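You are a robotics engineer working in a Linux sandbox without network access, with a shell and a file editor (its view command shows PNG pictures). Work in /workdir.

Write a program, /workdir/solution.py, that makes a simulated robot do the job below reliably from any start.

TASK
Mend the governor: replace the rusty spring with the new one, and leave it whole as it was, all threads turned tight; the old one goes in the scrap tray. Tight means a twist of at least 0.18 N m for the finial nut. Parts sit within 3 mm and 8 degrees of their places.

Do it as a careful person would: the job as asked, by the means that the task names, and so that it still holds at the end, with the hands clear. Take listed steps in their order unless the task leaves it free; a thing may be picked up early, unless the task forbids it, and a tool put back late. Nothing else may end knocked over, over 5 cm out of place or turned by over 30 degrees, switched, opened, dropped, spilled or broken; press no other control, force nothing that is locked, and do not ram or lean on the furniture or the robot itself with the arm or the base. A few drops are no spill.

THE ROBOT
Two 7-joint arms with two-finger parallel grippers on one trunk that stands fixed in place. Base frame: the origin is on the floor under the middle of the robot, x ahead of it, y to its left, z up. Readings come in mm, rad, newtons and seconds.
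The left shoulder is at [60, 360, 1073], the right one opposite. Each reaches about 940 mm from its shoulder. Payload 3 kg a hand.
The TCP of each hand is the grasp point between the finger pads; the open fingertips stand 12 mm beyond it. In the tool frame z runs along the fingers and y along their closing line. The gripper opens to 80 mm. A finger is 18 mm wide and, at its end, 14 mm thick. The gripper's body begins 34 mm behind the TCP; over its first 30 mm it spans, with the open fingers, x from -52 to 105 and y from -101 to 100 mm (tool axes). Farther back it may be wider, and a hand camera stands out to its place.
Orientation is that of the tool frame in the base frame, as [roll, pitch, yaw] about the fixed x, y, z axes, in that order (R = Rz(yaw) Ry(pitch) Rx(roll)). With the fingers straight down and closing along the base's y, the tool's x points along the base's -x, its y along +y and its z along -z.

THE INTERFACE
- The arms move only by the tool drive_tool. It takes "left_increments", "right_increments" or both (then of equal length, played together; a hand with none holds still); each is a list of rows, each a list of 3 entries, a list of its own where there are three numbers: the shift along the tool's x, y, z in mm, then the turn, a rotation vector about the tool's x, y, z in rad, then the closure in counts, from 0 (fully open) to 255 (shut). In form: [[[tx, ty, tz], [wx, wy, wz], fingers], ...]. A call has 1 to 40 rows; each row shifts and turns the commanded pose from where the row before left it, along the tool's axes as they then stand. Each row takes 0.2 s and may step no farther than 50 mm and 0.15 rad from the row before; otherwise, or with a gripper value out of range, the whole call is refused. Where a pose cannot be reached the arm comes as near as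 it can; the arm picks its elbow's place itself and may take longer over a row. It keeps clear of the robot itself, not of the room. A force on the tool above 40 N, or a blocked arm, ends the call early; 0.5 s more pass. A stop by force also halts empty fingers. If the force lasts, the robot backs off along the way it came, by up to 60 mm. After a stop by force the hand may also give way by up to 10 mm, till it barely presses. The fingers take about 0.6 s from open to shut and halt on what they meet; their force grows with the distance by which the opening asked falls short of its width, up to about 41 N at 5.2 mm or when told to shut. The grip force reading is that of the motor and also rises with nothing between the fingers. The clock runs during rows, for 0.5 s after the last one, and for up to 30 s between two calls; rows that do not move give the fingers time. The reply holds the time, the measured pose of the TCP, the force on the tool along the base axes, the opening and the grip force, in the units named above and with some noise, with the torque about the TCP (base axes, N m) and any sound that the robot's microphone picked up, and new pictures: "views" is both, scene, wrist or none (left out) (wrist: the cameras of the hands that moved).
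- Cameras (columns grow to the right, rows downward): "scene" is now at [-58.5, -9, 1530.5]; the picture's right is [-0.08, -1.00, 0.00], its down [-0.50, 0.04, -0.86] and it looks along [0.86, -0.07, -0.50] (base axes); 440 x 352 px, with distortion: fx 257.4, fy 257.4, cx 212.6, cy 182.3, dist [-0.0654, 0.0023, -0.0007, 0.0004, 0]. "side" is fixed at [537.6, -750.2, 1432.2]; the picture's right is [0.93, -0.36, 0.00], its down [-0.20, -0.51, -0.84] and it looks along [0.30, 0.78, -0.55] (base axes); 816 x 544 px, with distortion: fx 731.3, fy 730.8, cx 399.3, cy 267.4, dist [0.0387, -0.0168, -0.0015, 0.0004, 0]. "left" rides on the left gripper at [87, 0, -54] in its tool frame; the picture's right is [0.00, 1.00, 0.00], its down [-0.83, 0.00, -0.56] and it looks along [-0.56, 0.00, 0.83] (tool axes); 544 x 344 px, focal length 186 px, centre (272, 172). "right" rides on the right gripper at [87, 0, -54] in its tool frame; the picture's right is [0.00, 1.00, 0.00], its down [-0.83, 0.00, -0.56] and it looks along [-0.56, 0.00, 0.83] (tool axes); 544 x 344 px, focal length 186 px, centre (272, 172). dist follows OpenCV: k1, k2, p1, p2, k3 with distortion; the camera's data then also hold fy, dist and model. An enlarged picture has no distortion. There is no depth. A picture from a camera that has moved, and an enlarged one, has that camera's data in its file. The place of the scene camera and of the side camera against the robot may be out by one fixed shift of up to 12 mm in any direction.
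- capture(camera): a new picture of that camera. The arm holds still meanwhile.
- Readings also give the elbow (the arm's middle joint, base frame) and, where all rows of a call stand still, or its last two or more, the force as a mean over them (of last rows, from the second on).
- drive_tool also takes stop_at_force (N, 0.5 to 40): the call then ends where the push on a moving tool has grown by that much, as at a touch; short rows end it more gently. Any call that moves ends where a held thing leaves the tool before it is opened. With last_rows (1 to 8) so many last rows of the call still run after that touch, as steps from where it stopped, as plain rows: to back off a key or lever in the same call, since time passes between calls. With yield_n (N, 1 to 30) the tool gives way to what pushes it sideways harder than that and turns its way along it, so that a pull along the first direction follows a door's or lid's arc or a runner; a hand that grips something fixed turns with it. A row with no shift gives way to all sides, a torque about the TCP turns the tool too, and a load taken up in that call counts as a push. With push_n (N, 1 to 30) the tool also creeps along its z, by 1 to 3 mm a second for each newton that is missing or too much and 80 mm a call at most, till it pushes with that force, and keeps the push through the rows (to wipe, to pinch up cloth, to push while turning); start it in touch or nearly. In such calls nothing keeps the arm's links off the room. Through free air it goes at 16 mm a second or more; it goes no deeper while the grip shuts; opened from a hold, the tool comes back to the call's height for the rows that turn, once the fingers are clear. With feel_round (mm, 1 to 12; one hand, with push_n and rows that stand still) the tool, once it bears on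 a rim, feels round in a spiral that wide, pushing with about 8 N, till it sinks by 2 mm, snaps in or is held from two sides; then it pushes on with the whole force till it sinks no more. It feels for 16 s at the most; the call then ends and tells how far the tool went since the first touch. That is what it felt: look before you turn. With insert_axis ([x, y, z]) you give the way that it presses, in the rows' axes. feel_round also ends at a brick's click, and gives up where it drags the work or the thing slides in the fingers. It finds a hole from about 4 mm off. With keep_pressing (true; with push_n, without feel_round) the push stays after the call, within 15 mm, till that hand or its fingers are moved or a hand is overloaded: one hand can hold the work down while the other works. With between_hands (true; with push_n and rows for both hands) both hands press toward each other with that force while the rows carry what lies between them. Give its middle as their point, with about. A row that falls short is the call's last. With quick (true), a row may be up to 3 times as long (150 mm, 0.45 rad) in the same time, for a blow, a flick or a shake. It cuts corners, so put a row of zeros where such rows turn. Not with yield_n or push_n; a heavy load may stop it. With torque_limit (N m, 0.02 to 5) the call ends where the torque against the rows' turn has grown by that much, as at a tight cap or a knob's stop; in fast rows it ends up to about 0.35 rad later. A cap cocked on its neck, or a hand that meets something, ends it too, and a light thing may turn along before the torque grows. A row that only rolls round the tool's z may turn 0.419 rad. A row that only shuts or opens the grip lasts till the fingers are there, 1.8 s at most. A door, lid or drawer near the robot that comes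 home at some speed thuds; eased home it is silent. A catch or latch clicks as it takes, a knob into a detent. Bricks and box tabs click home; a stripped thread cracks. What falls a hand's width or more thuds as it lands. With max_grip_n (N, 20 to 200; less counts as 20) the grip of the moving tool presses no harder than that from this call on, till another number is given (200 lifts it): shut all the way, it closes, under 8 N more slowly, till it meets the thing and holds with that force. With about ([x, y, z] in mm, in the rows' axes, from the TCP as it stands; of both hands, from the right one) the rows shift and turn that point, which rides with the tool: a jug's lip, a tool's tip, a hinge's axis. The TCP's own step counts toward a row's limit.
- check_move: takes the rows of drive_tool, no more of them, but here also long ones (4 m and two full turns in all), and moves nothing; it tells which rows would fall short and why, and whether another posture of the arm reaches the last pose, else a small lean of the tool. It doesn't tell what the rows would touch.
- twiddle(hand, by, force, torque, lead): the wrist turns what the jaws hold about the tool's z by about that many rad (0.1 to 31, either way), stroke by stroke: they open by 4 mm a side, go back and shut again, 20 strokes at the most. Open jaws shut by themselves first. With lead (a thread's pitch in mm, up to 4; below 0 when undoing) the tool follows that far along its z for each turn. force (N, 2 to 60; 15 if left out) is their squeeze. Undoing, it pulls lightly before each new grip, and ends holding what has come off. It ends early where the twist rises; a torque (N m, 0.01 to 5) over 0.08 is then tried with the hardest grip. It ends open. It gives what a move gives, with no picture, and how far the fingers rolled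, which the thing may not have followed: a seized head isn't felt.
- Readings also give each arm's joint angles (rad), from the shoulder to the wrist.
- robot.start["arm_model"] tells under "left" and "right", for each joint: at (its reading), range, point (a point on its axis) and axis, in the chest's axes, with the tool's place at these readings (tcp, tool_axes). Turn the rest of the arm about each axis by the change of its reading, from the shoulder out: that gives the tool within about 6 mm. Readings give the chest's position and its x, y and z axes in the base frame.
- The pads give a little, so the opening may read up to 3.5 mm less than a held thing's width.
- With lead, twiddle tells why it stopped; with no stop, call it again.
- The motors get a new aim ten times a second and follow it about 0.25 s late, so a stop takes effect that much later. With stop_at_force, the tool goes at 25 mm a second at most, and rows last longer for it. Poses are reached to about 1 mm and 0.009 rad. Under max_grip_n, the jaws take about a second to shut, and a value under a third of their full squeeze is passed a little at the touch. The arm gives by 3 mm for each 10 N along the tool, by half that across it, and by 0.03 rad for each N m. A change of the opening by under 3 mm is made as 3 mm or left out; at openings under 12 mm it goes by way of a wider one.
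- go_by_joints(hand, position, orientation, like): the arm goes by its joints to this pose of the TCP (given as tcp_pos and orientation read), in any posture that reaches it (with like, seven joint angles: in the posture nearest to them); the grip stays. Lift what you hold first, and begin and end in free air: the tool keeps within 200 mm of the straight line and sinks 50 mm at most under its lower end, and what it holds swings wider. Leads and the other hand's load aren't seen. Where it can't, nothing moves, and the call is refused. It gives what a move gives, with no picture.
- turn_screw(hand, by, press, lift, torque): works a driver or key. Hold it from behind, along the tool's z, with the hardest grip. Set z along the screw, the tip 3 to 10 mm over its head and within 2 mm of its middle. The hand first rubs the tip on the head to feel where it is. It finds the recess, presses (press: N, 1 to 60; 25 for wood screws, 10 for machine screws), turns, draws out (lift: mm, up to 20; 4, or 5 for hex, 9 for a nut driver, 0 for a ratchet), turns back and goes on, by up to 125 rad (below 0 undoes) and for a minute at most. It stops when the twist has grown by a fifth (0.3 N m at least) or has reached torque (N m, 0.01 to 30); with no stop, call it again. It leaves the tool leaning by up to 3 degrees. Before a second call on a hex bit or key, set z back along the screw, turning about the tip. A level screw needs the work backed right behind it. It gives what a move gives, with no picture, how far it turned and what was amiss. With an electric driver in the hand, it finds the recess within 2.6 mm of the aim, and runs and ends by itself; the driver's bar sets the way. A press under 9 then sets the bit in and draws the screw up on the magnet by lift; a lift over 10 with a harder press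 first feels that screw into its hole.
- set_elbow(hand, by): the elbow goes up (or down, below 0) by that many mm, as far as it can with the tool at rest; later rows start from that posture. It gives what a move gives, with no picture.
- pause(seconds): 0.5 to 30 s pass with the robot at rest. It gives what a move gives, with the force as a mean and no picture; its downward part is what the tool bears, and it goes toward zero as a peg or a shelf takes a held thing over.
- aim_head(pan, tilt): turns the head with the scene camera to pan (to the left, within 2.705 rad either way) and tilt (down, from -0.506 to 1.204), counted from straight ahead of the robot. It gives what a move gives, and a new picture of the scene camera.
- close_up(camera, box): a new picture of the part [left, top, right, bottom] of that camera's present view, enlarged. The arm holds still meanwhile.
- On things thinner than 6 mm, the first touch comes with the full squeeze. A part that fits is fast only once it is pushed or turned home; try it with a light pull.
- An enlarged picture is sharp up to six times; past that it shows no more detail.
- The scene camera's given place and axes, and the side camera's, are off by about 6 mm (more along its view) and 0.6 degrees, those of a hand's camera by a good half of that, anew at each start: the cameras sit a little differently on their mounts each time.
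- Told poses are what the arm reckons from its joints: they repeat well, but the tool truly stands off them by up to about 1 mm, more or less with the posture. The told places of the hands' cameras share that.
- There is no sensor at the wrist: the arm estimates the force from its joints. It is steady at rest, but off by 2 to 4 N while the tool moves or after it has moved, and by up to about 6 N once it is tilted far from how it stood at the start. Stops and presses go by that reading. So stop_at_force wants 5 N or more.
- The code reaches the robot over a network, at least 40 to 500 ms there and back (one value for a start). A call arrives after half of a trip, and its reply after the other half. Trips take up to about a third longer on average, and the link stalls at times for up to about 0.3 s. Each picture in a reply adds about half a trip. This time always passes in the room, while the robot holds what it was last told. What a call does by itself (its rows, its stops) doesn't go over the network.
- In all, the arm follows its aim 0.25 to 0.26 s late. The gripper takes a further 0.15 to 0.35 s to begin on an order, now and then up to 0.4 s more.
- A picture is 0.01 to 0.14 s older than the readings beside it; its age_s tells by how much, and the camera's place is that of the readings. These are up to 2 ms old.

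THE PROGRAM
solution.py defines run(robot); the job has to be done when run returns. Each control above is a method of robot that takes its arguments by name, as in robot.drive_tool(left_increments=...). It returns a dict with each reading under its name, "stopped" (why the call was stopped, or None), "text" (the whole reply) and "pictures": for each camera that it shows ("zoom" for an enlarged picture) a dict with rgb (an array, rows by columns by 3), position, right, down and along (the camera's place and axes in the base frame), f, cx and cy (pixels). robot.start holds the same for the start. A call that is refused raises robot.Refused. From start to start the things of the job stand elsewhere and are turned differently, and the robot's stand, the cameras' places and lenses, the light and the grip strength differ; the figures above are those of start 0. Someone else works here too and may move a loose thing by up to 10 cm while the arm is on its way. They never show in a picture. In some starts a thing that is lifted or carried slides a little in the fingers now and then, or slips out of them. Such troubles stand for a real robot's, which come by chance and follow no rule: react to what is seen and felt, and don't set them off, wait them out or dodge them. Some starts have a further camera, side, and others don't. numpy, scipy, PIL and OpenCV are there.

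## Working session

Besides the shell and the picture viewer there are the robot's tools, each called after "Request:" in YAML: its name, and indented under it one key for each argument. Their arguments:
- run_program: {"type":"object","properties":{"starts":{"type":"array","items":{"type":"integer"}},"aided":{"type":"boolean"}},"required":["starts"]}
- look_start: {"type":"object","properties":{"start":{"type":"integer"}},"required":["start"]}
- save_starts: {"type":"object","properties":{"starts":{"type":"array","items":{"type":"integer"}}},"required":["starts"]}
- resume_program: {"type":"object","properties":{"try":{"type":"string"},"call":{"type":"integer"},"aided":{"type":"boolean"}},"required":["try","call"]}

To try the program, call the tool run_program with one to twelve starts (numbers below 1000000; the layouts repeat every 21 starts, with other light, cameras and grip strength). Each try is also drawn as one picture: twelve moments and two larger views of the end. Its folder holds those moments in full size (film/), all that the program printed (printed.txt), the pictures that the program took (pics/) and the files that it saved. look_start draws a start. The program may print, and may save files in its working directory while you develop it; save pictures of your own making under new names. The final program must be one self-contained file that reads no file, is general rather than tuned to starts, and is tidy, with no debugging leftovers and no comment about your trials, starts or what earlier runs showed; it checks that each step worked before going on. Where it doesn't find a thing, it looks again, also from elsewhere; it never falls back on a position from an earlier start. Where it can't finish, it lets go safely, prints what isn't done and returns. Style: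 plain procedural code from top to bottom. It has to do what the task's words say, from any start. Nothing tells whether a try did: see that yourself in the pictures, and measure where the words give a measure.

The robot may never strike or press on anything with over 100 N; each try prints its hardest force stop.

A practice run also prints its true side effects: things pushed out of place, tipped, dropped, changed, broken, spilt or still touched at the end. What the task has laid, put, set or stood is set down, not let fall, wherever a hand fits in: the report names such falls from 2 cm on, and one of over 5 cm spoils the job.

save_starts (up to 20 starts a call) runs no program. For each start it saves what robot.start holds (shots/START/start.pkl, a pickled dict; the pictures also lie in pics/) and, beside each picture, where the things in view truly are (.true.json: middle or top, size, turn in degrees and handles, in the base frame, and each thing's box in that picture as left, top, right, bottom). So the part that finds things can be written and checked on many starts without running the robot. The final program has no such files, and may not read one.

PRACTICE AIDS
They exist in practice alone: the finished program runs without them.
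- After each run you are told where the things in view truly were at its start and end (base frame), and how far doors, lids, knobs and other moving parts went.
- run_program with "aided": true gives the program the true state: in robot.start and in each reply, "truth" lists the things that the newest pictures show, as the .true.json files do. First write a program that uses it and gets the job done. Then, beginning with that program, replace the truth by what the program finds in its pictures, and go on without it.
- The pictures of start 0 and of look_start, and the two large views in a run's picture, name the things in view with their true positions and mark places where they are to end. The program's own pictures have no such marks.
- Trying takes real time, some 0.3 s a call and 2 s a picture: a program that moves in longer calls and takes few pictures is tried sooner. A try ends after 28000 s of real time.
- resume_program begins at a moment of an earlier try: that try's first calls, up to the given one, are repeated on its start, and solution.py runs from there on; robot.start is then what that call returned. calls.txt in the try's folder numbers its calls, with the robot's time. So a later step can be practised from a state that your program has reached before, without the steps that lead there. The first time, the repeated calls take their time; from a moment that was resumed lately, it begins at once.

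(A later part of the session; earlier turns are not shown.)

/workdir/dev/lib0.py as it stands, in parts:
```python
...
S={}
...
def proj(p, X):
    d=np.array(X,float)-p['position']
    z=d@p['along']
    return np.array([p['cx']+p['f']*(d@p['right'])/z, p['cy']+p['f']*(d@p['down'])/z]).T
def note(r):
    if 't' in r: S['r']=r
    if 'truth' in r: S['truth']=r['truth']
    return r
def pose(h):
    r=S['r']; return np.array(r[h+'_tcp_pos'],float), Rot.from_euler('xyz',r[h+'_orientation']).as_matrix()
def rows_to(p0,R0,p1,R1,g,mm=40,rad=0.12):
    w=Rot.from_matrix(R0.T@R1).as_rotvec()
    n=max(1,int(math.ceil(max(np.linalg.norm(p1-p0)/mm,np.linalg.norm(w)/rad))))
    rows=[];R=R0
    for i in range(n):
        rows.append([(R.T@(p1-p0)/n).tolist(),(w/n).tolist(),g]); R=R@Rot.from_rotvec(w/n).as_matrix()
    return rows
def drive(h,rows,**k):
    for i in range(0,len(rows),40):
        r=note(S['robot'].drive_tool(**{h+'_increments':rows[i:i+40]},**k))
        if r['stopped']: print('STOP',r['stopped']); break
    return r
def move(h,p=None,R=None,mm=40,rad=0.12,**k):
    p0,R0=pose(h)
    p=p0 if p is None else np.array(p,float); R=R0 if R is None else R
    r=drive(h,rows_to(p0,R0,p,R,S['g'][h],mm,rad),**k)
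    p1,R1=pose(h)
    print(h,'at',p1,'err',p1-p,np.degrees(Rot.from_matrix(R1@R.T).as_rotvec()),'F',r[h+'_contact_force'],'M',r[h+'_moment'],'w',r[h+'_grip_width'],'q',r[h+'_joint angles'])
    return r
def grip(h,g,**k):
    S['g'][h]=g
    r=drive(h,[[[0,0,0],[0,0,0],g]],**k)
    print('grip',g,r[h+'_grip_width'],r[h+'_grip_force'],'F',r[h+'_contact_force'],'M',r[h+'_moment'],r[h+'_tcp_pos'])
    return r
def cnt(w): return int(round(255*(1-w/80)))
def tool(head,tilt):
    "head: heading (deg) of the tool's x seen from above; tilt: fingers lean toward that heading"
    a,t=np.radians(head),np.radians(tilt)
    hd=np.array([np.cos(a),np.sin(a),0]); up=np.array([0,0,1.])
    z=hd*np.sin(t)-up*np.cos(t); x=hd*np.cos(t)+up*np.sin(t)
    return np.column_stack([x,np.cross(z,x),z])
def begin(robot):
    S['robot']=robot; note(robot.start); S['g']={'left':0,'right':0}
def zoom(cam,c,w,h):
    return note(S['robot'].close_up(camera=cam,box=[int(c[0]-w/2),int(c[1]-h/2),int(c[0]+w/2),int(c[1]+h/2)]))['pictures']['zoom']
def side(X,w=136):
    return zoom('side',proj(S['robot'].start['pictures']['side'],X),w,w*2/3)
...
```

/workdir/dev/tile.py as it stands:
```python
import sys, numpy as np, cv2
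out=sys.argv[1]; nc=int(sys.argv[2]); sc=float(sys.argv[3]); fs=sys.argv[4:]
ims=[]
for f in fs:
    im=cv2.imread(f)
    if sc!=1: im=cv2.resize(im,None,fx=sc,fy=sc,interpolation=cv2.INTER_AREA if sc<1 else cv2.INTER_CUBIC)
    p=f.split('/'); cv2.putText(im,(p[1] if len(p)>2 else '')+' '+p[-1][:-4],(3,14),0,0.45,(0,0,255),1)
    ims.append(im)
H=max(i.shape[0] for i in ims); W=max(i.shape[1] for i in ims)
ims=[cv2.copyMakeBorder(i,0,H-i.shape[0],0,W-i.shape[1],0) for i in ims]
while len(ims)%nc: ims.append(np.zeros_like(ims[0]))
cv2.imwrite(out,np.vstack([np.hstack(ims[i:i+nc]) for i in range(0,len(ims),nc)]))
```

Request:
run_program:
  starts: [0]
  aided: true

```text
start 0: the program ran to its end; ended at 11 s after 7 calls; force stops 0; side effects: none; picture: runs/005_start0/film.png
truly, at the start (base frame, mm): spring middle [866.0, -128.0, 751.0], turned -88.0 degrees; governor sleeve middle [800.0, -155.0, 850.0], turned -90.0 degrees; three-ball governor head middle [805.0, -155.0, 886.0], turned -90.0 degrees; finial nut middle [800.0, -155.0, 925.0], turned -90.0 degrees; rusty spring middle [800.0, -155.0, 826.0], turned -90.0 degrees; scrap tray top [735.0, -5.0, 744.0], turned -90.0 degrees; pressure gauge middle [650.0, 114.0, 749.0], turned -82.0 degrees; brown card box right front ear middle [680.0, 202.0, 741.0], turned to -0.0 degrees (shut 90.0, open 0.0); brown card box inner wall middle [633.0, 315.0, 741.0], turned to 0.0 degrees (shut 90.0, open 0.0)
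truly, at the end (base frame, mm): spring middle [866.0, -128.0, 751.0], turned -88.0 degrees; governor sleeve middle [800.0, -155.0, 850.0], turned -90.0 degrees; three-ball governor head middle [805.0, -155.0, 886.0], turned -90.0 degrees; finial nut middle [800.0, -155.0, 925.0], turned -90.0 degrees; rusty spring middle [800.0, -155.0, 826.0], turned -90.0 degrees; scrap tray top [735.0, -5.0, 744.0], turned -90.0 degrees; peg board middle [765.0, -310.0, 750.0], turned -90.0 degrees; pressure gauge middle [650.0, 114.0, 749.0], turned -82.0 degrees; brown card box right front ear middle [680.0, 202.0, 741.0], turned to -0.0 degrees (shut 90.0, open 0.0); brown card box inner wall middle [633.0, 315.0, 741.0], turned to 0.0 degrees (shut 90.0, open 0.0); scrap tray middle [735.0, -5.0, 752.0], turned -90.0 degrees
truly, parts that move: brown card box right front ear turns from 90 (shut) to 0 (open) degrees: -0 at the start, -0 to -0 on the way, -0 at the end; brown card box inner wall turns from 90 (shut) to 0 (open) degrees: 0 at the start, 0 to 0 on the way, 0 at the end; brown card box wall top turns from 90 (shut) to 0 (open) degrees: -0 at the start, -0 to -0 on the way, -0 at the end
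  0.4  0.4] [ 0.08 -0.01  0.15] F [0.7, -0.2, -1.4] M [-0.06, 0.17, 0.05] w 80.0 q [0.134, 0.195, 0.229, 1.747, -0.478, 1.489, 0.635]
t: 1.7
left_tcp_pos: [486.5, 169.5, 1131.5]
left_orientation: [3.142, 0.002, 3.141]
left_contact_force: [1.0, 0.7, 0.4]
left_moment: [0.01, 0.19, 0.12]
left_grip_width: 80.0
left_grip_force: 0.0
left_joint angles: [0.258, -0.286, 0.147, 2.222, 0.044, 1.203, 0.384]
left_elbow: [46.0, 351.0, 1399.0]
right_tcp_pos: [619.8, -249.6, 1100.4]
right_orientation: [-2.635, 0.0, 2.981]
right_contact_force: [0.7, -0.2, -1.4]
right_moment: [-0.06, 0.17, 0.05]
right_grip_width: 80.0
right_grip_force: 0.1
right_joint angles: [0.134, 0.195, 0.229, 1.747, -0.478, 1.489, 0.635]
right_elbow: [195.8, -323.1, 1367.1]
right joints allow a turn about the tool's z of: [1.396, -4.363]
chest position: [-0.3, 0.1, 1073.1]
chest axes: [[1.0, 0.0, 0.0002], [0.0, 1.0, 0.0], [-0.0002, 0.0, 1.0]]
head pan, tilt: [-0.084, 0.525]
right at [ 620.  -249.8 1099.5] err [ 0.   0.2 -0.5] [ 0.08 -0.01  0.04] F [1.1, -0.5, -1.5] M [-0.06, 0.09, 0.06] w 80.0 q [0.134, 0.195, 0.229, 1.749, -0.478, 1.487, 0.637]
grip 185 21.9 0.1 F [1.1, -0.4, -1.5] M [-0.07, 0.1, 0.06] [620.0, -249.8, 1099.6]
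t: 4.7
left_tcp_pos: [486.8, 169.4, 1131.3]
left_orientation: [3.142, 0.0, 3.141]
left_contact_force: [1.0, 0.1, 0.4]
left_mean force: [1.04, 0.17, 0.34]
left_moment: [0.03, 0.17, 0.11]
left_grip_width: 80.0
left_grip_force: 0.1
left_joint angles: [0.258, -0.286, 0.147, 2.222, 0.044, 1.203, 0.384]
left_elbow: [46.0, 351.0, 1399.0]
right_tcp_pos: [620.0, -249.8, 1099.6]
right_orientation: [-2.635, 0.0, 2.979]
right_contact_force: [1.1, -0.4, -1.5]
right_mean force: [1.14, -0.45, -1.5]
right_moment: [-0.07, 0.1, 0.06]
right_grip_width: 21.9
right_grip_force: 0.1
right_joint angles: [0.134, 0.195, 0.229, 1.749, -0.478, 1.487, 0.637]
right_elbow: [195.8, -323.2, 1367.0]
right joints allow a turn about the tool's z of: [1.396, -4.363]
chest position: [-0.1, 0.1, 1073.1]
chest axes: [[1.0, 0.0, 0.0], [0.0, 1.0, 0.0], [0.0, 0.0, 1.0]]
head pan, tilt: [-0.084, 0.525]
(array([ 620. , -249.8, 1099.6]), array([[-0.99,  0.14, -0.08],
       [ 0.16,  0.86, -0.48],
       [ 0.  , -0.49, -0.87]]))
right at [ 620.1 -250.9 1099.6] err [ 0.1 -0.9 -0.4] [ 0.    0.02 -0.44] F [0.8, -0.3, -2.6] M [-0.09, 0.13, -0.12] w 21.9 q [1.075, 0.267, -0.82, 1.759, -0.269, 1.422, 2.065]
(array([ 620.1, -250.9, 1099.6]), array([[ 0.15,  0.99, -0.08],
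       [ 0.86, -0.17, -0.48],
       [-0.49, -0.  , -0.87]]))
```

```bash
cd /workdir; D=$(ls -d runs/* | tail -1); ls $D/pics; cat $D/calls.txt; cut -c1-1500 $D/printed.txt
```

```text
000_left.json
000_left.png
000_right.json
000_right.png
000_scene.json
000_scene.png
000_side.json
000_side.png
004_zoom.json
004_zoom.png
007_zoom.json
007_zoom.png
008_right.json
008_right.png
1 1.7 s drive_tool
2 2.8 s drive_tool
3 4.7 s drive_tool
4 5.1 s close_up
5 9.3 s drive_tool
6 9.7 s close_up
7 10.4 s capture
[{'name': 'spring', 'centre': [866.0, -128.0, 751.0], 'size': [22.0, 22.0, 28.0], 'yaw': -88.0, 'tilt': 90, 'foot_top_z': [738.0, 764.0]}, {'name': 'governor sleeve', 'centre': [800.0, -155.0, 850.0], 'size': [26.0, 26.0, 20.0], 'yaw': -90.0, 'tilt': 0, 'foot_top_z': [840.0, 860.0]}, {'name': 'three-ball governor head', 'centre': [805.0, -155.0, 886.0], 'size': [74.0, 64.0, 52.0], 'yaw': -90.0, 'tilt': 0, 'foot_top_z': [860.0, 912.0]}, {'name': 'finial nut', 'centre': [800.0, -155.0, 925.0], 'size': [27.0, 27.0, 26.0], 'yaw': -90.0, 'tilt': 0, 'foot_top_z': [912.0, 938.0]}, {'name': 'rusty spring', 'centre': [800.0, -155.0, 826.0], 'size': [22.0, 22.0, 28.0], 'yaw': -90.0, 'tilt': 0, 'foot_top_z': [812.0, 840.0]}, {'name': 'scrap tray', 'top': [735.0, -5.0, 744.0], 'size': [88.0, 118.0], 'yaw': -90.0}, {'name': 'pressure gauge', 'centre': [650.0, 114.0, 749.0], 'size': [45.0, 54.0, 19.0], 'yaw': -82.0, 'tilt': 0, 'foot_top_z': [740.0, 759.0]}, {'name': 'brown card box right front ear', 'centre': [680.0, 202.0, 741.0], 'handles': [[659.0, 206.0, 741.0]], 'moves': 'turns', 'axis': [0.0, 1.0, 0.0], 'pivot': [707.0, 201.0, 741.0], 'now': -0.0, 'shut_open': [90.0, 0.0]}, {'name': 'brown card box inner wall', 'centre': [633.0, 315.0, 741.0], 'handles': [[620.0, 315.0, 741.0]],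 'moves': 'turns', 'axis': [0.0, 1.0, 0.0], 'pivot': [654.0, 315.0, 741.0], 'now': 0.0, 'shut_open': [90.0, 0.0]}]
right at [ 619.8 -249.6 1100.4] err [-0.2  0.4  0.4] [ 0.08 -0.01  0.15] F [0.7, -0.2, -1.4] M [-0.06, 0.17, 0.05] w 80.0 q [0.134, 0.195, 0.229, 1.747, -0.478, 1.489, 0.635]
t: 1.7
left_tcp_pos: [486.5, 169.5, 1131.5]
left_orientation: [3.142, 0.002, 3.141]
left_contact_force: [1.0, 0.7, 0.4]
left_moment: [0.01, 0.19, 0.12]
left_grip_width: 80.0
left_grip_force: 0.0
left_joint angles: [0.258, -0.286, 0.147, 2.222, 0.044, 1.203, 0.384]
left_elbow: [46.0, 351.0, 1399.0]
right_tcp_pos: [619.8, -249.6, 1100.4]
right_orientation: [-2.635, 0.0, 2.981]
right_contact_force: [0.7, -0.2, -1.4]
right_moment: [-0.06, 0.17, 0.05]
right_grip_width: 80.0
right_grip_force: 0.1
right_joint angles: [0.134, 0.195, 0.229, 1.747, -0.478, 1.489, 0.635]
right_elbow: [195.8, -323.1, 1367.1]
right joints allow a turn about the tool's z of: [1.396, -4.363]
chest position: [-0.3, 0.1, 1073.1]
chest axes: [[1.0, 0.0, 0.0002], [0.0, 1.0, 0.0], [-0.0002, 0.0, 1.0]]
head pan, tilt: [-0.084, 0.525]
right at [ 620.  -249.8 1099.5] err [ 0.   0.2 -0.5] [ 0.08 -0.01  0.04] F [1.1, -0.5, -1.5] M [-0.06, 0.09, 0.06] w 80.0 q [0.134, 0.195, 0.229, 1.749, -0.478, 1.487, 0.637]
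grip 185 21.9 0.1 F [1.1, -0.4, -1.5] M [-0.07, 0.1, 0.06] [620.0, -249.8, 1099.6]
t: 4.7
left_tcp_pos: [486.8, 169.4, 1131.3]
left_orientation: [3.142, 0.0, 3.141]
left_contact_force: [1.0, 0.1, 0.4]
left_mean force: [1.04, 0.17, 0.34]
left_moment: [0.03, 0.17, 0.11]
left_grip_width: 80.0
left_grip_force: 0.1
left_joint angles: [0.258, -0.286, 0.147, 2.222, 0.044, 1.203, 0.384]
left_elbow: [46.0, 351.0, 1399.0]
right_tcp_pos: [620.0, -249.8, 1099.6]
right_orientation: [-2.635, 0.0, 2.979]
right_contact_force: [1.1, -0.4, -1.5]
right_mean force: [1.14, -0.45, -1.5]
right_moment: [-0.07, 0.1, 0.06]
right_grip_width: 21.9
right_grip_force: 0.1
right_joint angles: [0.134, 0.195, 0.229, 1.749, -0.478, 1.487, 0.637]
right_elbow: [195.8, -323.2, 1367.0]
right joints allow a turn about the tool's z of: [1.396, -4.363]
chest position: [-0.1, 0.1, 1073.1]
chest axes: [[1.0, 0.0, 0.0], [0.0, 1.0, 0.0], [0.0, 0.0, 1.0]]
head pan, tilt: [-0.084, 0.525]
(array([ 620. , -249.8, 1099.6]), array([[-0.99,  0.14, -0.08],
       [ 0.16,  0.86, -0.48],
       [ 0.  , -0.49, -0.87]]))
right at [ 620.1 -250.9 1099.6] err [ 0.1 -0.9 -0.4] [ 0.    0.02 -0.44] F [0.8, -0.3, -2.6] M [-0.09, 0.13, -0.12] w 21.9 q [1.075, 0.267, -0.82, 1.759, -0.269, 1.422, 2.065]
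(array([ 620.1, -250.9, 1099.6]), array([[ 0.15,  0.99, -0.08],
       [ 0.86, -0.17, -0.48],
       [-0.49, -0.  , -0.87]]))
```

```bash
cd /workdir; cat > dev/grid.py <<'E'
import numpy as np, cv2, json
from scipy.spatial.transform import Rotation as Rot
p={k:np.array(v) for k,v in json.load(open('runs/005_start0/pics/004_zoom.json')).items()}
im=cv2.imread('runs/005_start0/pics/004_zoom.png'); 
P=np.array([620,-249.8,1099.6]); R=Rot.from_euler('xyz',[-2.635,0,2.979]).as_matrix()
def pr(X):
    d=X-p['position']; z=d@p['along']; return np.stack([p['cx']+p['f']*(d@p['right'])/z,p['cy']+p['f']*(d@p['down'])/z],-1)
s=5
xs=np.arange(-90,150,1/s); zs=np.arange(-170,40,1/s)
X,Z=np.meshgrid(xs,zs)
uv=pr(P+X[...,None]*R[:,0]+Z[...,None]*R[:,2]).astype(np.float32)
o=cv2.remap(im,uv[...,0],uv[...,1],cv2.INTER_CUBIC)
for x in range(-80,150,20):
    cv2.line(o,((x+90)*s,0),((x+90)*s,o.shape[0]),(0,0,255) if x==0 else (0,200,0),1); cv2.putText(o,str(x),((x+90)*s+2,12),0,0.45,(0,0,255))
for z in range(-160,40,20):
    cv2.line(o,(0,(z+170)*s),(o.shape[1],(z+170)*s),(0,0,255) if z==0 else (0,200,0),1); cv2.putText(o,str(z),(2,(z+170)*s-2),0,0.45,(0,0,255))
cv2.circle(o,((87+90)*s,(-54+170)*s),5,(255,0,255),-1)
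cv2.imwrite('v/a.png',o)
E
python3 dev/grid.py; python3 dev/tile.py v/b.png 2 1 runs/005_start0/pics/007_zoom.png runs/005_start0/pics/008_right.png
```

```text
(no output)
```

View /workdir/v/a.png

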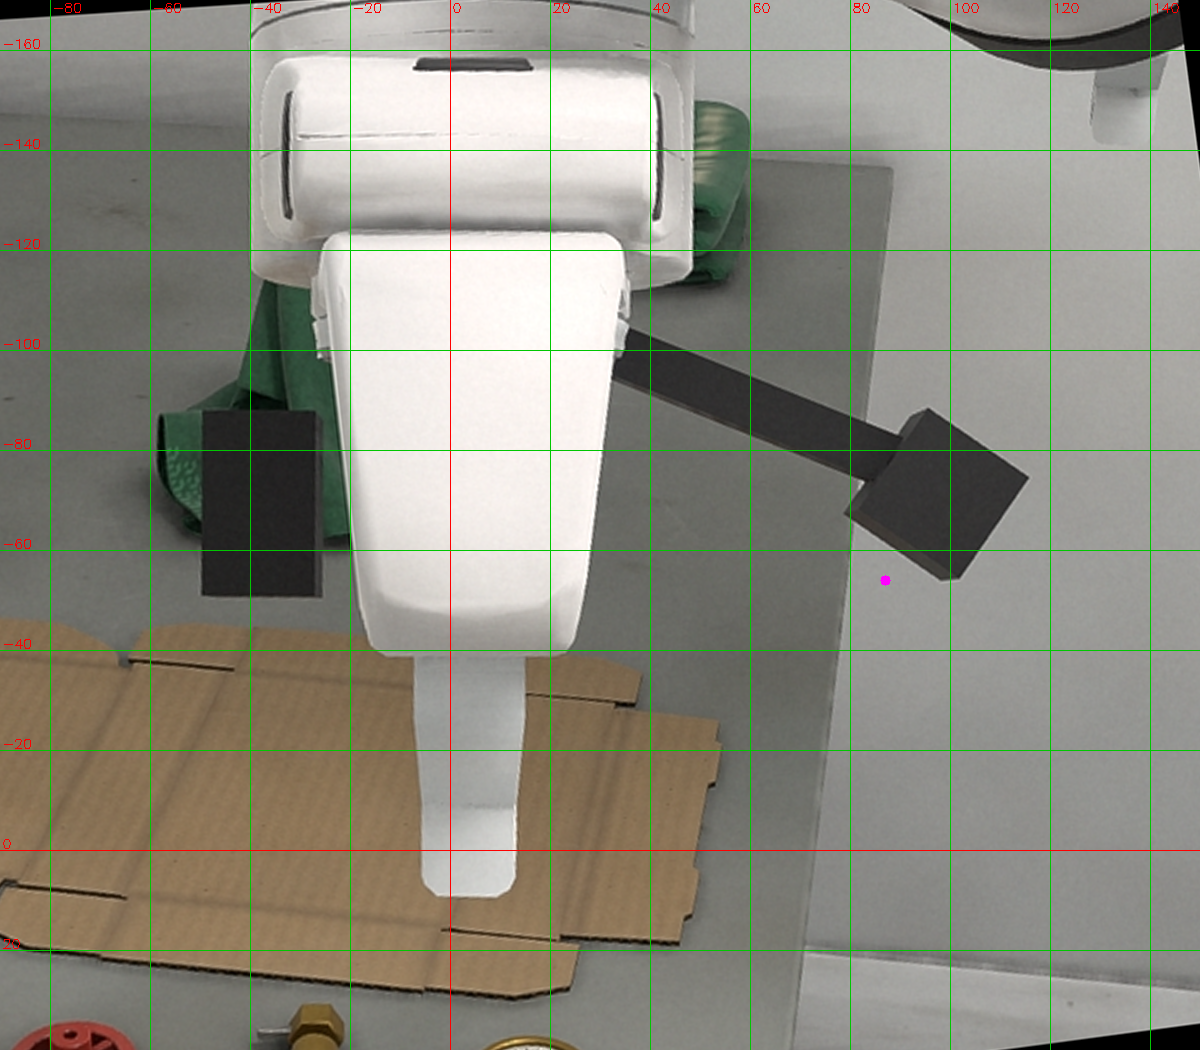

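View /workdir/v/b.png

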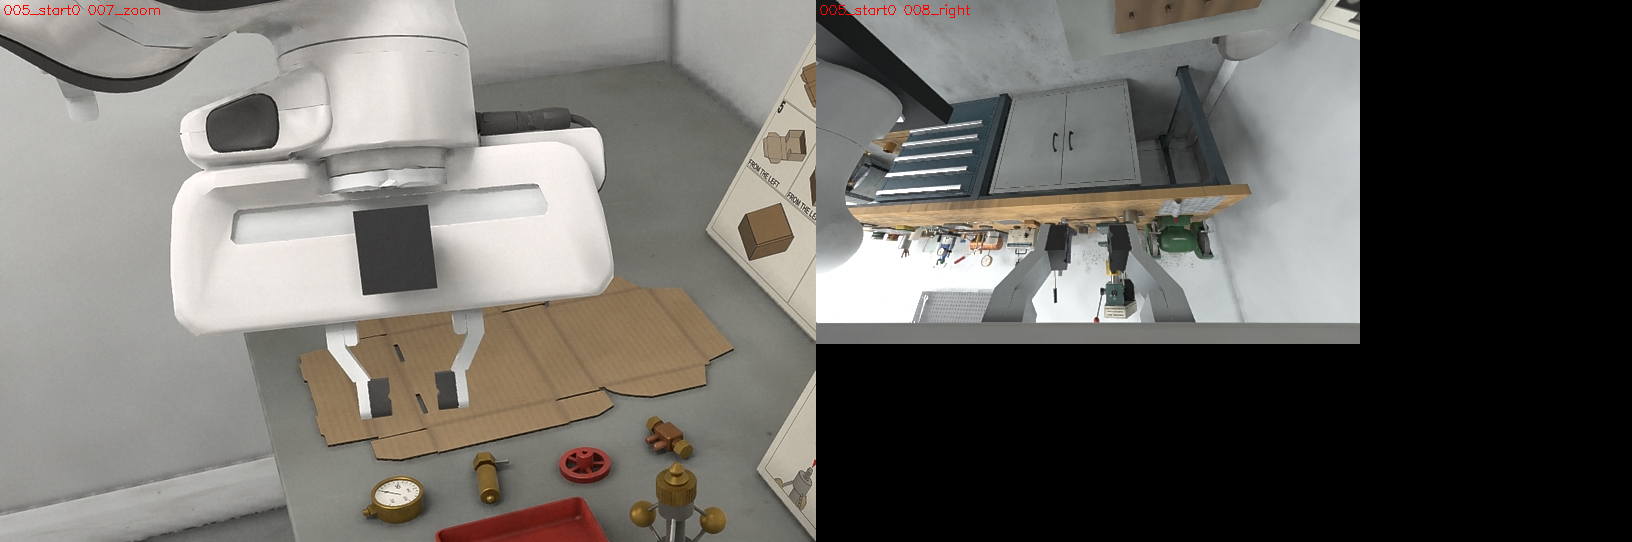

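```bash
cd /workdir; cat >> dev/lib0.py <<'E'
def brief(r):
    import re
    return ' | '.join(l for l in r['text'].split('\n') if not re.match(r'(left|right)_|chest|head pan|t:',l))
def extra(r):
    return {k:v for k,v in r.items() if not k.startswith(('left_','right_','chest','head','text','pictures','truth'))}
def T(name):
    for t in S['truth']:
        if t['name']==name: return t
def goto(h,p,R,**k):
    move(h,p,R,**k); 
    p1,R1=pose(h)
    if np.linalg.norm(p1-p)>0.3: move(h,p,R)
def turn_to(h,head,tilt,p,via=None):
    "move with heading interpolated linearly (unwrapped degrees)"
    p0,R0=pose(h); h0,t0=S['ht'][h]
    n=int(max(abs(head-h0)/6.5,abs(tilt-t0)/5,np.linalg.norm(np.array(p)-p0)/40,1))+2
    rows=[];pa,Ra=p0,R0
    for i in range(1,n+1):
        pb=p0+(np.array(p)-p0)*i/n; Rb=tool(h0+(head-h0)*i/n,t0+(tilt-t0)*i/n)
        rows+=rows_to(pa,Ra,pb,Rb,S['g'][h],49,0.149); pa,Ra=pb,Rb
    S['ht'][h]=(head,tilt)
    drive(h,rows); return move(h,p,tool(head,tilt))
E
cat > dev/t2.py <<'E'
def run(robot):
    begin(robot); S['ht']={'left':(180,0),'right':(180,0)}
    h='left'; G=np.array([495,-100,0.])
    r=robot.check_move(left_increments=[[[0,0,0],[0,0,-2.0],0],[[0,0,300],[0,0,0],0],[[-900,0,0],[0,0,0],0]]); print(r)
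    S['g'][h]=cnt(45)
    turn_to(h,90,0,G+[0,0,1000])
    robot.capture(camera=h)
    goto(h,G+[0,0,926],None)
    side(G+[0,0,900],200)
    r=note(robot.twiddle(hand=h,by=-6.28,force=30,lead=-1.25)); print(brief(r),extra(r),r[h+'_tcp_pos'],r[h+'_orientation'],r[h+'_grip_width'])
    side(G+[0,0,900],200); print(T('finial nut'),T('three-ball governor head'))
    r=note(robot.twiddle(hand=h,by=-31,force=20,lead=-1.25)); print(brief(r),extra(r),r[h+'_tcp_pos'],r[h+'_orientation'],r[h+'_grip_width'])
    side(G+[0,0,900],200); print(T('finial nut'),T('three-ball governor head'))
E
cat dev/lib0.py dev/t2.py > solution.py
```

```text
(no output)
```

Request:
run_program:
  starts: [1]
  aided: true

```text
start 1: the program ran to its end; ended at 110 s after 11 calls; force stops 0; side effects: none; picture: runs/006_start1/film.png
truly, at the start (base frame, mm): spring middle [498.0, 6.0, 754.0], turned -159.0 degrees; governor sleeve middle [495.0, -100.0, 850.0], turned -180.0 degrees; three-ball governor head middle [495.0, -105.0, 886.0], turned -180.0 degrees; finial nut middle [495.0, -100.0, 925.0], turned -180.0 degrees; rusty spring middle [495.0, -100.0, 826.0], turned -180.0 degrees; scrap tray top [645.0, -35.0, 744.0], turned -180.0 degrees; leaflet middle [488.0, -432.0, 873.0], turned -178.0 degrees; scrap tray middle [645.0, -35.0, 752.0], turned -180.0 degrees
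truly, at the end (base frame, mm): spring middle [498.0, 6.0, 754.0], turned -159.0 degrees; governor sleeve middle [495.0, -100.0, 850.0], turned -180.0 degrees; three-ball governor head middle [495.0, -105.0, 886.0], turned -180.0 degrees; finial nut middle [495.0, -100.0, 929.0], turned -31.0 degrees; rusty spring middle [495.0, -100.0, 826.0], turned -180.0 degrees; scrap tray top [645.0, -35.0, 744.0], turned -180.0 degrees; peg board middle [340.0, -65.0, 750.0], turned -180.0 degrees; scrap tray middle [645.0, -35.0, 752.0], turned -180.0 degrees; red handwheel middle [760.0, -125.0, 749.0], turned -180.0 degrees; steam whistle middle [764.0, -41.0, 749.0], turned 170.0 degrees; leaflet middle [488.0, -432.0, 873.0], turned -178.0 degrees; bronze injector middle [764.0, -204.0, 749.0], turned -168.0 degrees; pressure gauge middle [764.0, 50.0, 749.0], turned -172.0 degrees; brown card box right side middle [852.0, -70.0, 741.0], turned to 0.0 degrees (shut 90.0, open 0.0); brown card box right back ear middle [852.0, -158.0, 741.0], turned to 0.0 degrees (shut 90.0, open 0.0); brown card box right front ear middle [852.0, 20.0, 741.0], turned to -0.0 degrees (shut 90.0, open 0.0)
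truly, parts that move: brown card box right side turns from 90 (shut) to 0 (open) degrees: 0 at the start, 0 to 0 on the way, 0 at the end; brown card box right back ear turns from 90 (shut) to 0 (open) degrees: 0 at the start, 0 to 0 on the way, 0 at the end; brown card box right front ear turns from 90 (shut) to 0 (open) degrees: -0 at the start, -0 to -0 on the way, -0 at the end
8.0, 6.0, 754.0], 'size': [22.0, 22.0, 28.0], 'yaw': -159.0, 'tilt': 0, 'foot_top_z': [740.0, 768.0]}, {'name': 'governor sleeve', 'centre': [495.0, -100.0, 850.0], 'size': [26.0, 26.0, 20.0], 'yaw': -180.0, 'tilt': 0, 'foot_top_z': [840.0, 860.0]}, {'name': 'three-ball governor head', 'centre': [495.0, -105.0, 886.0], 'size': [74.0, 64.0, 52.0], 'yaw': -180.0, 'tilt': 0, 'foot_top_z': [860.0, 912.0]}, {'name': 'finial nut', 'centre': [495.0, -100.0, 925.0], 'size': [27.0, 27.0, 26.0], 'yaw': -180.0, 'tilt': 0, 'foot_top_z': [912.0, 938.0]}, {'name': 'rusty spring', 'centre': [495.0, -100.0, 826.0], 'size': [22.0, 22.0, 28.0], 'yaw': -180.0, 'tilt': 0, 'foot_top_z': [812.0, 840.0]}, {'name': 'scrap tray', 'top': [645.0, -35.0, 744.0], 'size': [88.0, 118.0], 'yaw': -180.0}, {'name': 'leaflet', 'centre': [488.0, -432.0, 873.0], 'size': [420.0, 193.0, 265.0], 'yaw': -178.0, 'tilt': 0, 'foot_top_z': [740.0, 1005.0]}, {'name': 'scrap tray', 'centre': [645.0, -35.0, 752.0], 'size': [100.0, 130.0, 25.0], 'yaw': -180.0, 'tilt': 0, 'foot_top_z': [740.0, 765.0]}], 'pictures': {}}
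left at [ 494.8 -100.1 1000.2] err [-0.2 -0.1  0.2] [ 0.23 -0.38  0.41] F [0.3, 1.8, -0.7] M [-0.18, 0.06, 0.01] w 45.0 q [0.569, 0.33, 0.272, 1.826, -0.113, 0.998, -0.677]
left at [495.3 -99.8 925.9] err [ 0.3  0.2 -0.1] [-0.    0.06  0.  ] F [0.7, 1.0, -0.4] M [-0.03, 0.12, -0.02] w 45.0 q [0.574, 0.433, 0.258, 1.88, -0.152, 0.845, -0.653]
left at [495.4 -99.6 926.1] err [0.4 0.4 0.1] [-0.12  0.11  0.  ] F [1.0, 0.9, -0.9] M [0.03, 0.13, -0.04] w 45.0 q [0.574, 0.433, 0.26, 1.881, -0.15, 0.845, -0.654]
fingers rolled: -6.283 | strokes: 4 {'stopped': None, 't': 43.0, 'fingers rolled': -6.283, 'strokes': 4} [495.0, -100.0, 927.5] [3.133, -0.004, 1.578] 41.3
{'name': 'finial nut', 'centre': [495.0, -100.0, 926.0], 'size': [27.0, 27.0, 26.0], 'yaw': 180.0, 'tilt': 0, 'foot_top_z': [913.0, 939.0]} {'name': 'three-ball governor head', 'centre': [495.0, -105.0, 886.0], 'size': [74.0, 64.0, 52.0], 'yaw': -180.0, 'tilt': 0, 'foot_top_z': [860.0, 912.0]}
fingers rolled: -15.184 | strokes: 6 {'stopped': None, 't': 109.4, 'fingers rolled': -15.184, 'strokes': 6} [494.8, -100.3, 930.7] [3.136, 0.01, -2.08] 41.5
{'name': 'finial nut', 'centre': [495.0, -100.0, 929.0], 'size': [27.0, 27.0, 26.0], 'yaw': -31.0, 'tilt': 0, 'foot_top_z': [916.0, 942.0]} {'name': 'three-ball governor head', 'centre': [495.0, -105.0, 886.0], 'size': [74.0, 64.0, 52.0], 'yaw': -180.0, 'tilt': 0, 'foot_top_z': [860.0, 912.0]}
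```

```bash
cd /workdir; D=$(ls -d runs/* | tail -1); cat $D/calls.txt; head -c 1800 $D/printed.txt; python3 dev/tile.py v/a.png 2 0.8 $(ls $D/pics/*.png | grep -v 000_)
```

```text
1 0.1 s check_move
2 3.8 s drive_tool
3 4.6 s drive_tool
4 4.7 s capture
5 5.8 s drive_tool
6 6.6 s drive_tool
7 6.8 s close_up
8 43.0 s twiddle
9 43.1 s close_up
10 109.4 s twiddle
11 109.5 s close_up
{'stopped': None, 'text': 'left hand would fall short: row 3 (row 3: joint 1, 2 at its end (1 is at the shoulder); short by 128.0 mm and 0.0 rad; another posture of the arm reaches the last pose)', 'left hand would fall short': 'row 3 (row 3: joint 1, 2 at its end (1 is at the shoulder); short by 128.0 mm and 0.0 rad; another posture of the arm reaches the last pose)', 'truth': [{'name': 'spring', 'centre': [498.0, 6.0, 754.0], 'size': [22.0, 22.0, 28.0], 'yaw': -159.0, 'tilt': 0, 'foot_top_z': [740.0, 768.0]}, {'name': 'governor sleeve', 'centre': [495.0, -100.0, 850.0], 'size': [26.0, 26.0, 20.0], 'yaw': -180.0, 'tilt': 0, 'foot_top_z': [840.0, 860.0]}, {'name': 'three-ball governor head', 'centre': [495.0, -105.0, 886.0], 'size': [74.0, 64.0, 52.0], 'yaw': -180.0, 'tilt': 0, 'foot_top_z': [860.0, 912.0]}, {'name': 'finial nut', 'centre': [495.0, -100.0, 925.0], 'size': [27.0, 27.0, 26.0], 'yaw': -180.0, 'tilt': 0, 'foot_top_z': [912.0, 938.0]}, {'name': 'rusty spring', 'centre': [495.0, -100.0, 826.0], 'size': [22.0, 22.0, 28.0], 'yaw': -180.0, 'tilt': 0, 'foot_top_z': [812.0, 840.0]}, {'name': 'scrap tray', 'top': [645.0, -35.0, 744.0], 'size': [88.0, 118.0], 'yaw': -180.0}, {'name': 'leaflet', 'centre': [488.0, -432.0, 873.0], 'size': [420.0, 193.0, 265.0], 'yaw': -178.0, 'tilt': 0, 'foot_top_z': [740.0, 1005.0]}, {'name': 'scrap tray', 'centre': [645.0, -35.0, 752.0], 'size': [100.0, 130.0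, 25.0], 'yaw': -180.0, 'tilt': 0, 'foot_top_z': [740.0, 765.0]}], 'pictures': {}}
left at [ 494.8 -100.1 1000.2] err [-0.2 -0.1  0.2] [ 0.23 -0.38  0.41] F [0.3, 1.8, -0.7] M [-0.18, 0.06, 0.01] w 45.0 q [0.569, 0.33, 0.272, 1.826, -0.113, 0.998, -0.677]
left at [495.3 -99.8 925.9] err [ 0.3  0.2 -0.1] [-0.    0.06  0.  ] F [0.7, 1.0, -0.4] M [-0.03, 0.12, -0.02] w 45.0 q [0.574
```

View /workdir/v/a.png

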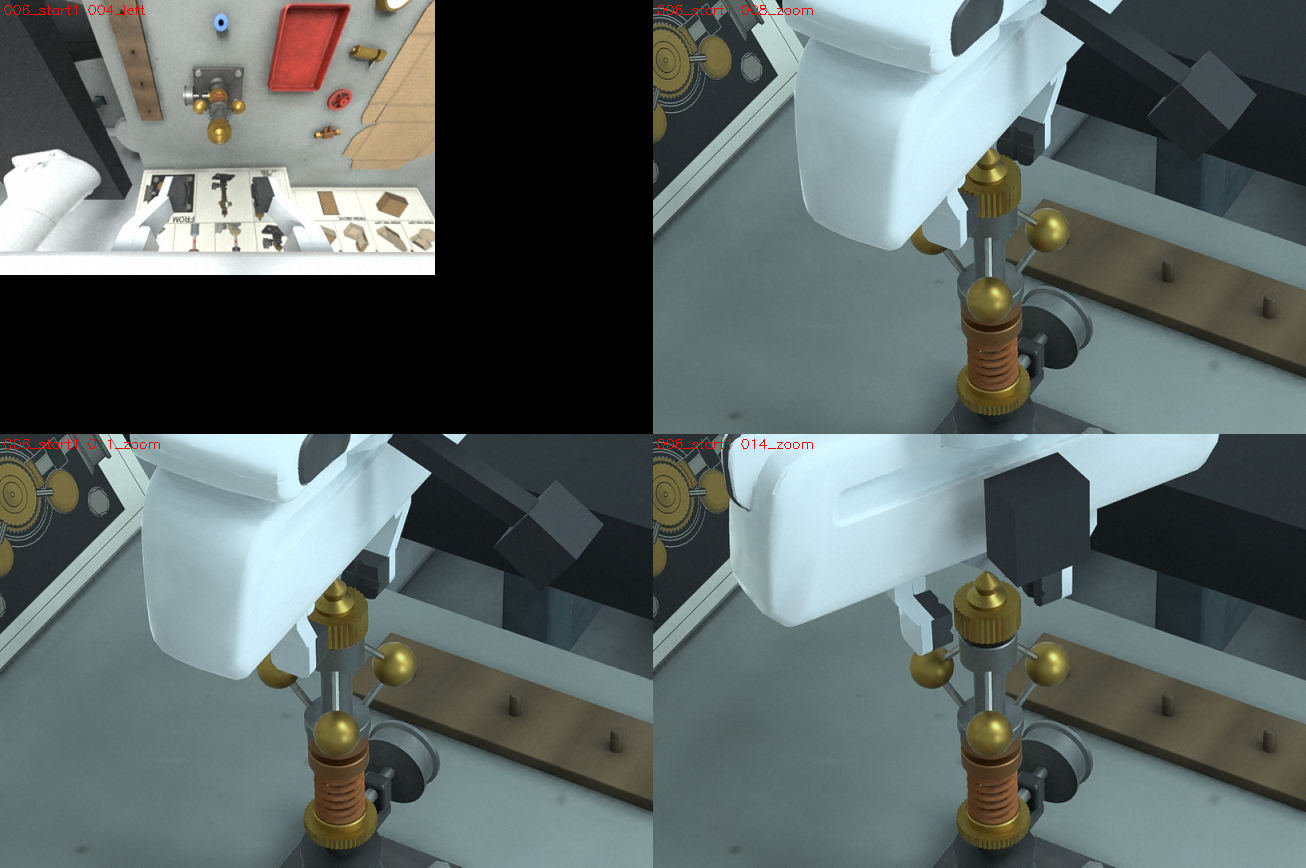

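```bash
cd /workdir; cat >> dev/lib0.py <<'E'
def tt(*names):
    for n in names:
        for t in S['truth']:
            if n in t['name'] and (n!='spring' or t['name']==n): print('   T',t['name'],t.get('centre'),'yaw',t.get('yaw'),'tilt',t.get('tilt'),t.get('foot_top_z'))
SIDE={'position': np.array([1093.5,  261.3, 1500.5]), 'right': np.array([-0.4695,  0.8829,  0.    ]), 'down': np.array([ 0.5511,  0.2931, -0.7812]), 'along': np.array([-0.6898, -0.3668, -0.6242])}
def side(X,w=136):
    if 'side' not in S: S['side']=S['robot'].capture(camera='side')['pictures']['side']
    return zoom('side',proj(S['side'],X),w,w*2/3)
def begin(robot):
    S['robot']=robot; note(robot.start)
    if 'r' not in S: note(robot.pause(seconds=0.5))
    S['g']={h:cnt(S['r'][h+'_grip_width']) for h in('left','right')}
    for h in S['g']:
        if S['r'][h+'_grip_force']>5: S['g'][h]=255
    S['ht']={}
    for h in('left','right'):
        R=pose(h)[1]; S['ht'][h]=(np.degrees(np.arctan2(R[1,0],R[0,0]))%360,np.degrees(np.arcsin(R[2,0])))
def tw(h,**k):
    r=note(S['robot'].twiddle(hand=h,**k)); print(brief(r),r['stopped'],r['t'],r[h+'_tcp_pos'],r[h+'_orientation'],r[h+'_grip_width'],r[h+'_grip_force'],r[h+'_joint angles'][6]); return r
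E
cat > dev/t3.py <<'E'
def run(robot):
    begin(robot)
    h='left'; G=np.array([495,-100,0.])
    for i in range(4):
        r=tw(h,by=-6.28,force=20,lead=-1.25)
        side(G+[0,0,900],200); tt('nut','head')
        if r[h+'_grip_force']>5: break
    S['g'][h]=255
    move(h,pose(h)[0]+[0,0,20]); side(G+[0,0,920],136); tt('nut','head')
E
cat dev/lib0.py dev/t3.py > solution.py
```

```text
(no output)
```

Request:
resume_program:
  try: "runs/006_start1"
  call: 11
  aided: true

```text
start 1: the program ran to its end; ended at 230 s after 9 calls; force stops 0; side effects: gv nut is still touched; picture: runs/007_start1/film.png
truly, at the start (base frame, mm): spring middle [498.0, 6.0, 754.0], turned -159.0 degrees; governor sleeve middle [495.0, -100.0, 850.0], turned -180.0 degrees; three-ball governor head middle [495.0, -105.0, 886.0], turned -180.0 degrees; finial nut middle [495.0, -100.0, 925.0], turned -180.0 degrees; rusty spring middle [495.0, -100.0, 826.0], turned -180.0 degrees; scrap tray top [645.0, -35.0, 744.0], turned -180.0 degrees; leaflet middle [488.0, -432.0, 873.0], turned -178.0 degrees; scrap tray middle [645.0, -35.0, 752.0], turned -180.0 degrees
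truly, at the end (base frame, mm): spring middle [498.0, 6.0, 754.0], turned -159.0 degrees; governor sleeve middle [495.0, -100.0, 850.0], turned -180.0 degrees; three-ball governor head middle [495.0, -105.0, 886.0], turned -180.0 degrees; finial nut middle [495.0, -100.0, 957.0], turned -35.0 degrees; rusty spring middle [495.0, -100.0, 826.0], turned -180.0 degrees; scrap tray top [645.0, -35.0, 744.0], turned -180.0 degrees; peg board middle [340.0, -65.0, 750.0], turned -180.0 degrees; scrap tray middle [645.0, -35.0, 752.0], turned -180.0 degrees; red handwheel middle [760.0, -125.0, 749.0], turned -180.0 degrees; steam whistle middle [764.0, -41.0, 749.0], turned 170.0 degrees; leaflet middle [488.0, -432.0, 873.0], turned -178.0 degrees; bronze injector middle [764.0, -204.0, 749.0], turned -168.0 degrees; pressure gauge middle [764.0, 50.0, 749.0], turned -172.0 degrees; brown card box right side middle [852.0, -70.0, 741.0], turned to 0.0 degrees (shut 90.0, open 0.0); brown card box right back ear middle [852.0, -158.0, 741.0], turned to 0.0 degrees (shut 90.0, open 0.0); brown card box right front ear middle [852.0, 20.0, 741.0], turned to -0.0 degrees (shut 90.0, open 0.0)
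truly, parts that move: brown card box right side turns from 90 (shut) to 0 (open) degrees: 0 at the start, 0 to 0 on the way, 0 at the end; brown card box right back ear turns from 90 (shut) to 0 (open) degrees: 0 at the start, 0 to 0 on the way, 0 at the end; brown card box right front ear turns from 90 (shut) to 0 (open) degrees: -0 at the start, -0 to -0 on the way, -0 at the end
fingers rolled: -6.283 | strokes: 4 None 155.4 [494.6, -100.6, 931.7] [-3.133, -0.015, 1.059] 41.5 0.1 -1.075
   T finial nut [495.0, -100.0, 930.0] yaw -32.0 tilt 0 [917.0, 943.0]
   T three-ball governor head [495.0, -105.0, 886.0] yaw -180.0 tilt 0 [860.0, 912.0]
fingers rolled: -6.283 | strokes: 4 None 193.0 [494.9, -99.9, 932.5] [-3.135, -0.016, 1.054] 41.5 0.0 -1.08
   T finial nut [495.0, -100.0, 932.0] yaw -34.0 tilt 0 [919.0, 945.0]
   T three-ball governor head [495.0, -105.0, 886.0] yaw -180.0 tilt 0 [860.0, 912.0]
fingers rolled: -6.283 | strokes: 4 | stopped: it has come off its thread and is still held it has come off its thread and is still held 229.1 [495.0, -100.5, 938.2] [-3.131, -0.018, 1.058] 26.4 17.9 -1.079
   T finial nut [495.0, -100.0, 938.0] yaw -35.0 tilt 0 [924.0, 951.0]
   T three-ball governor head [495.0, -105.0, 886.0] yaw -180.0 tilt 0 [860.0, 912.0]
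left at [495.1 -99.9 957.8] err [ 0.1  0.6 -0.4] [0.06 0.1  0.  ] F [1.5, 1.3, -1.8] M [-0.12, 0.13, 0.01] w 26.2 q [0.344, 0.433, 0.524, 1.841, -0.276, 0.955, -1.093]
   T finial nut [495.0, -99.0, 957.0] yaw -35.0 tilt 0 [944.0, 970.0]
   T three-ball governor head [495.0, -105.0, 886.0] yaw -180.0 tilt 0 [860.0, 912.0]
```

```bash
cd /workdir; D=$(ls -d runs/* | tail -1); tail -n +11 $D/calls.txt; python3 dev/tile.py v/a.png 2 0.8 $(ls $D/pics/*zoom.png | tail -2)
```

```text
11 109.5 s close_up
12 155.4 s twiddle
13 155.6 s capture
14 156.0 s close_up
15 193.0 s twiddle
16 193.1 s close_up
17 229.1 s twiddle
18 229.2 s close_up
19 230.1 s drive_tool
20 230.3 s close_up
```

View /workdir/v/a.png

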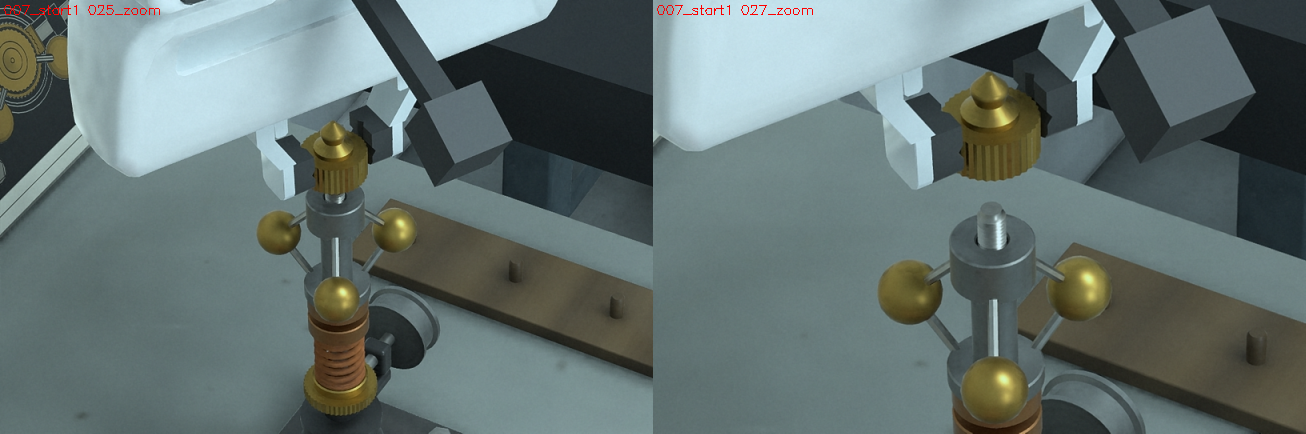

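```bash
cd /workdir; cat > dev/t4.py <<'E'
def run(robot):
    begin(robot)
    h='left'; G=np.array([495,-100,0.])
    A=np.array([400,-200,0.])
    turn_to(h,90,0,G+[0,0,990])
    move(h,A+[0,0,990]); goto(h,A+[0,0,765],None)
    r=move(h,A+[0,0,745],stop_at_force=6); print(brief(r))
    grip(h,cnt(40)); move(h,A+[0,0,990]); move(h,G+[0,0,990])
    side(A+[0,0,760]); tt('nut')
    goto(h,G+[0,0,913],tool(90,0))
    r=grip(h,255,max_grip_n=20)
    side(G+[0,0,900],200); tt('head')
    robot.capture(camera=h)
E
cat dev/lib0.py dev/t4.py > solution.py
cat > dev/last.sh <<'E'
#!/bin/bash
# usage: last.sh n_pics cols scale
cd /workdir; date; D=$(ls -d runs/* | tail -1); tail -1 $D/calls.txt; python3 dev/tile.py v/a.png $2 $3 $(ls $D/pics/*.png | tail -$1)
E
chmod +x dev/last.sh
```

```text
(no output)
```

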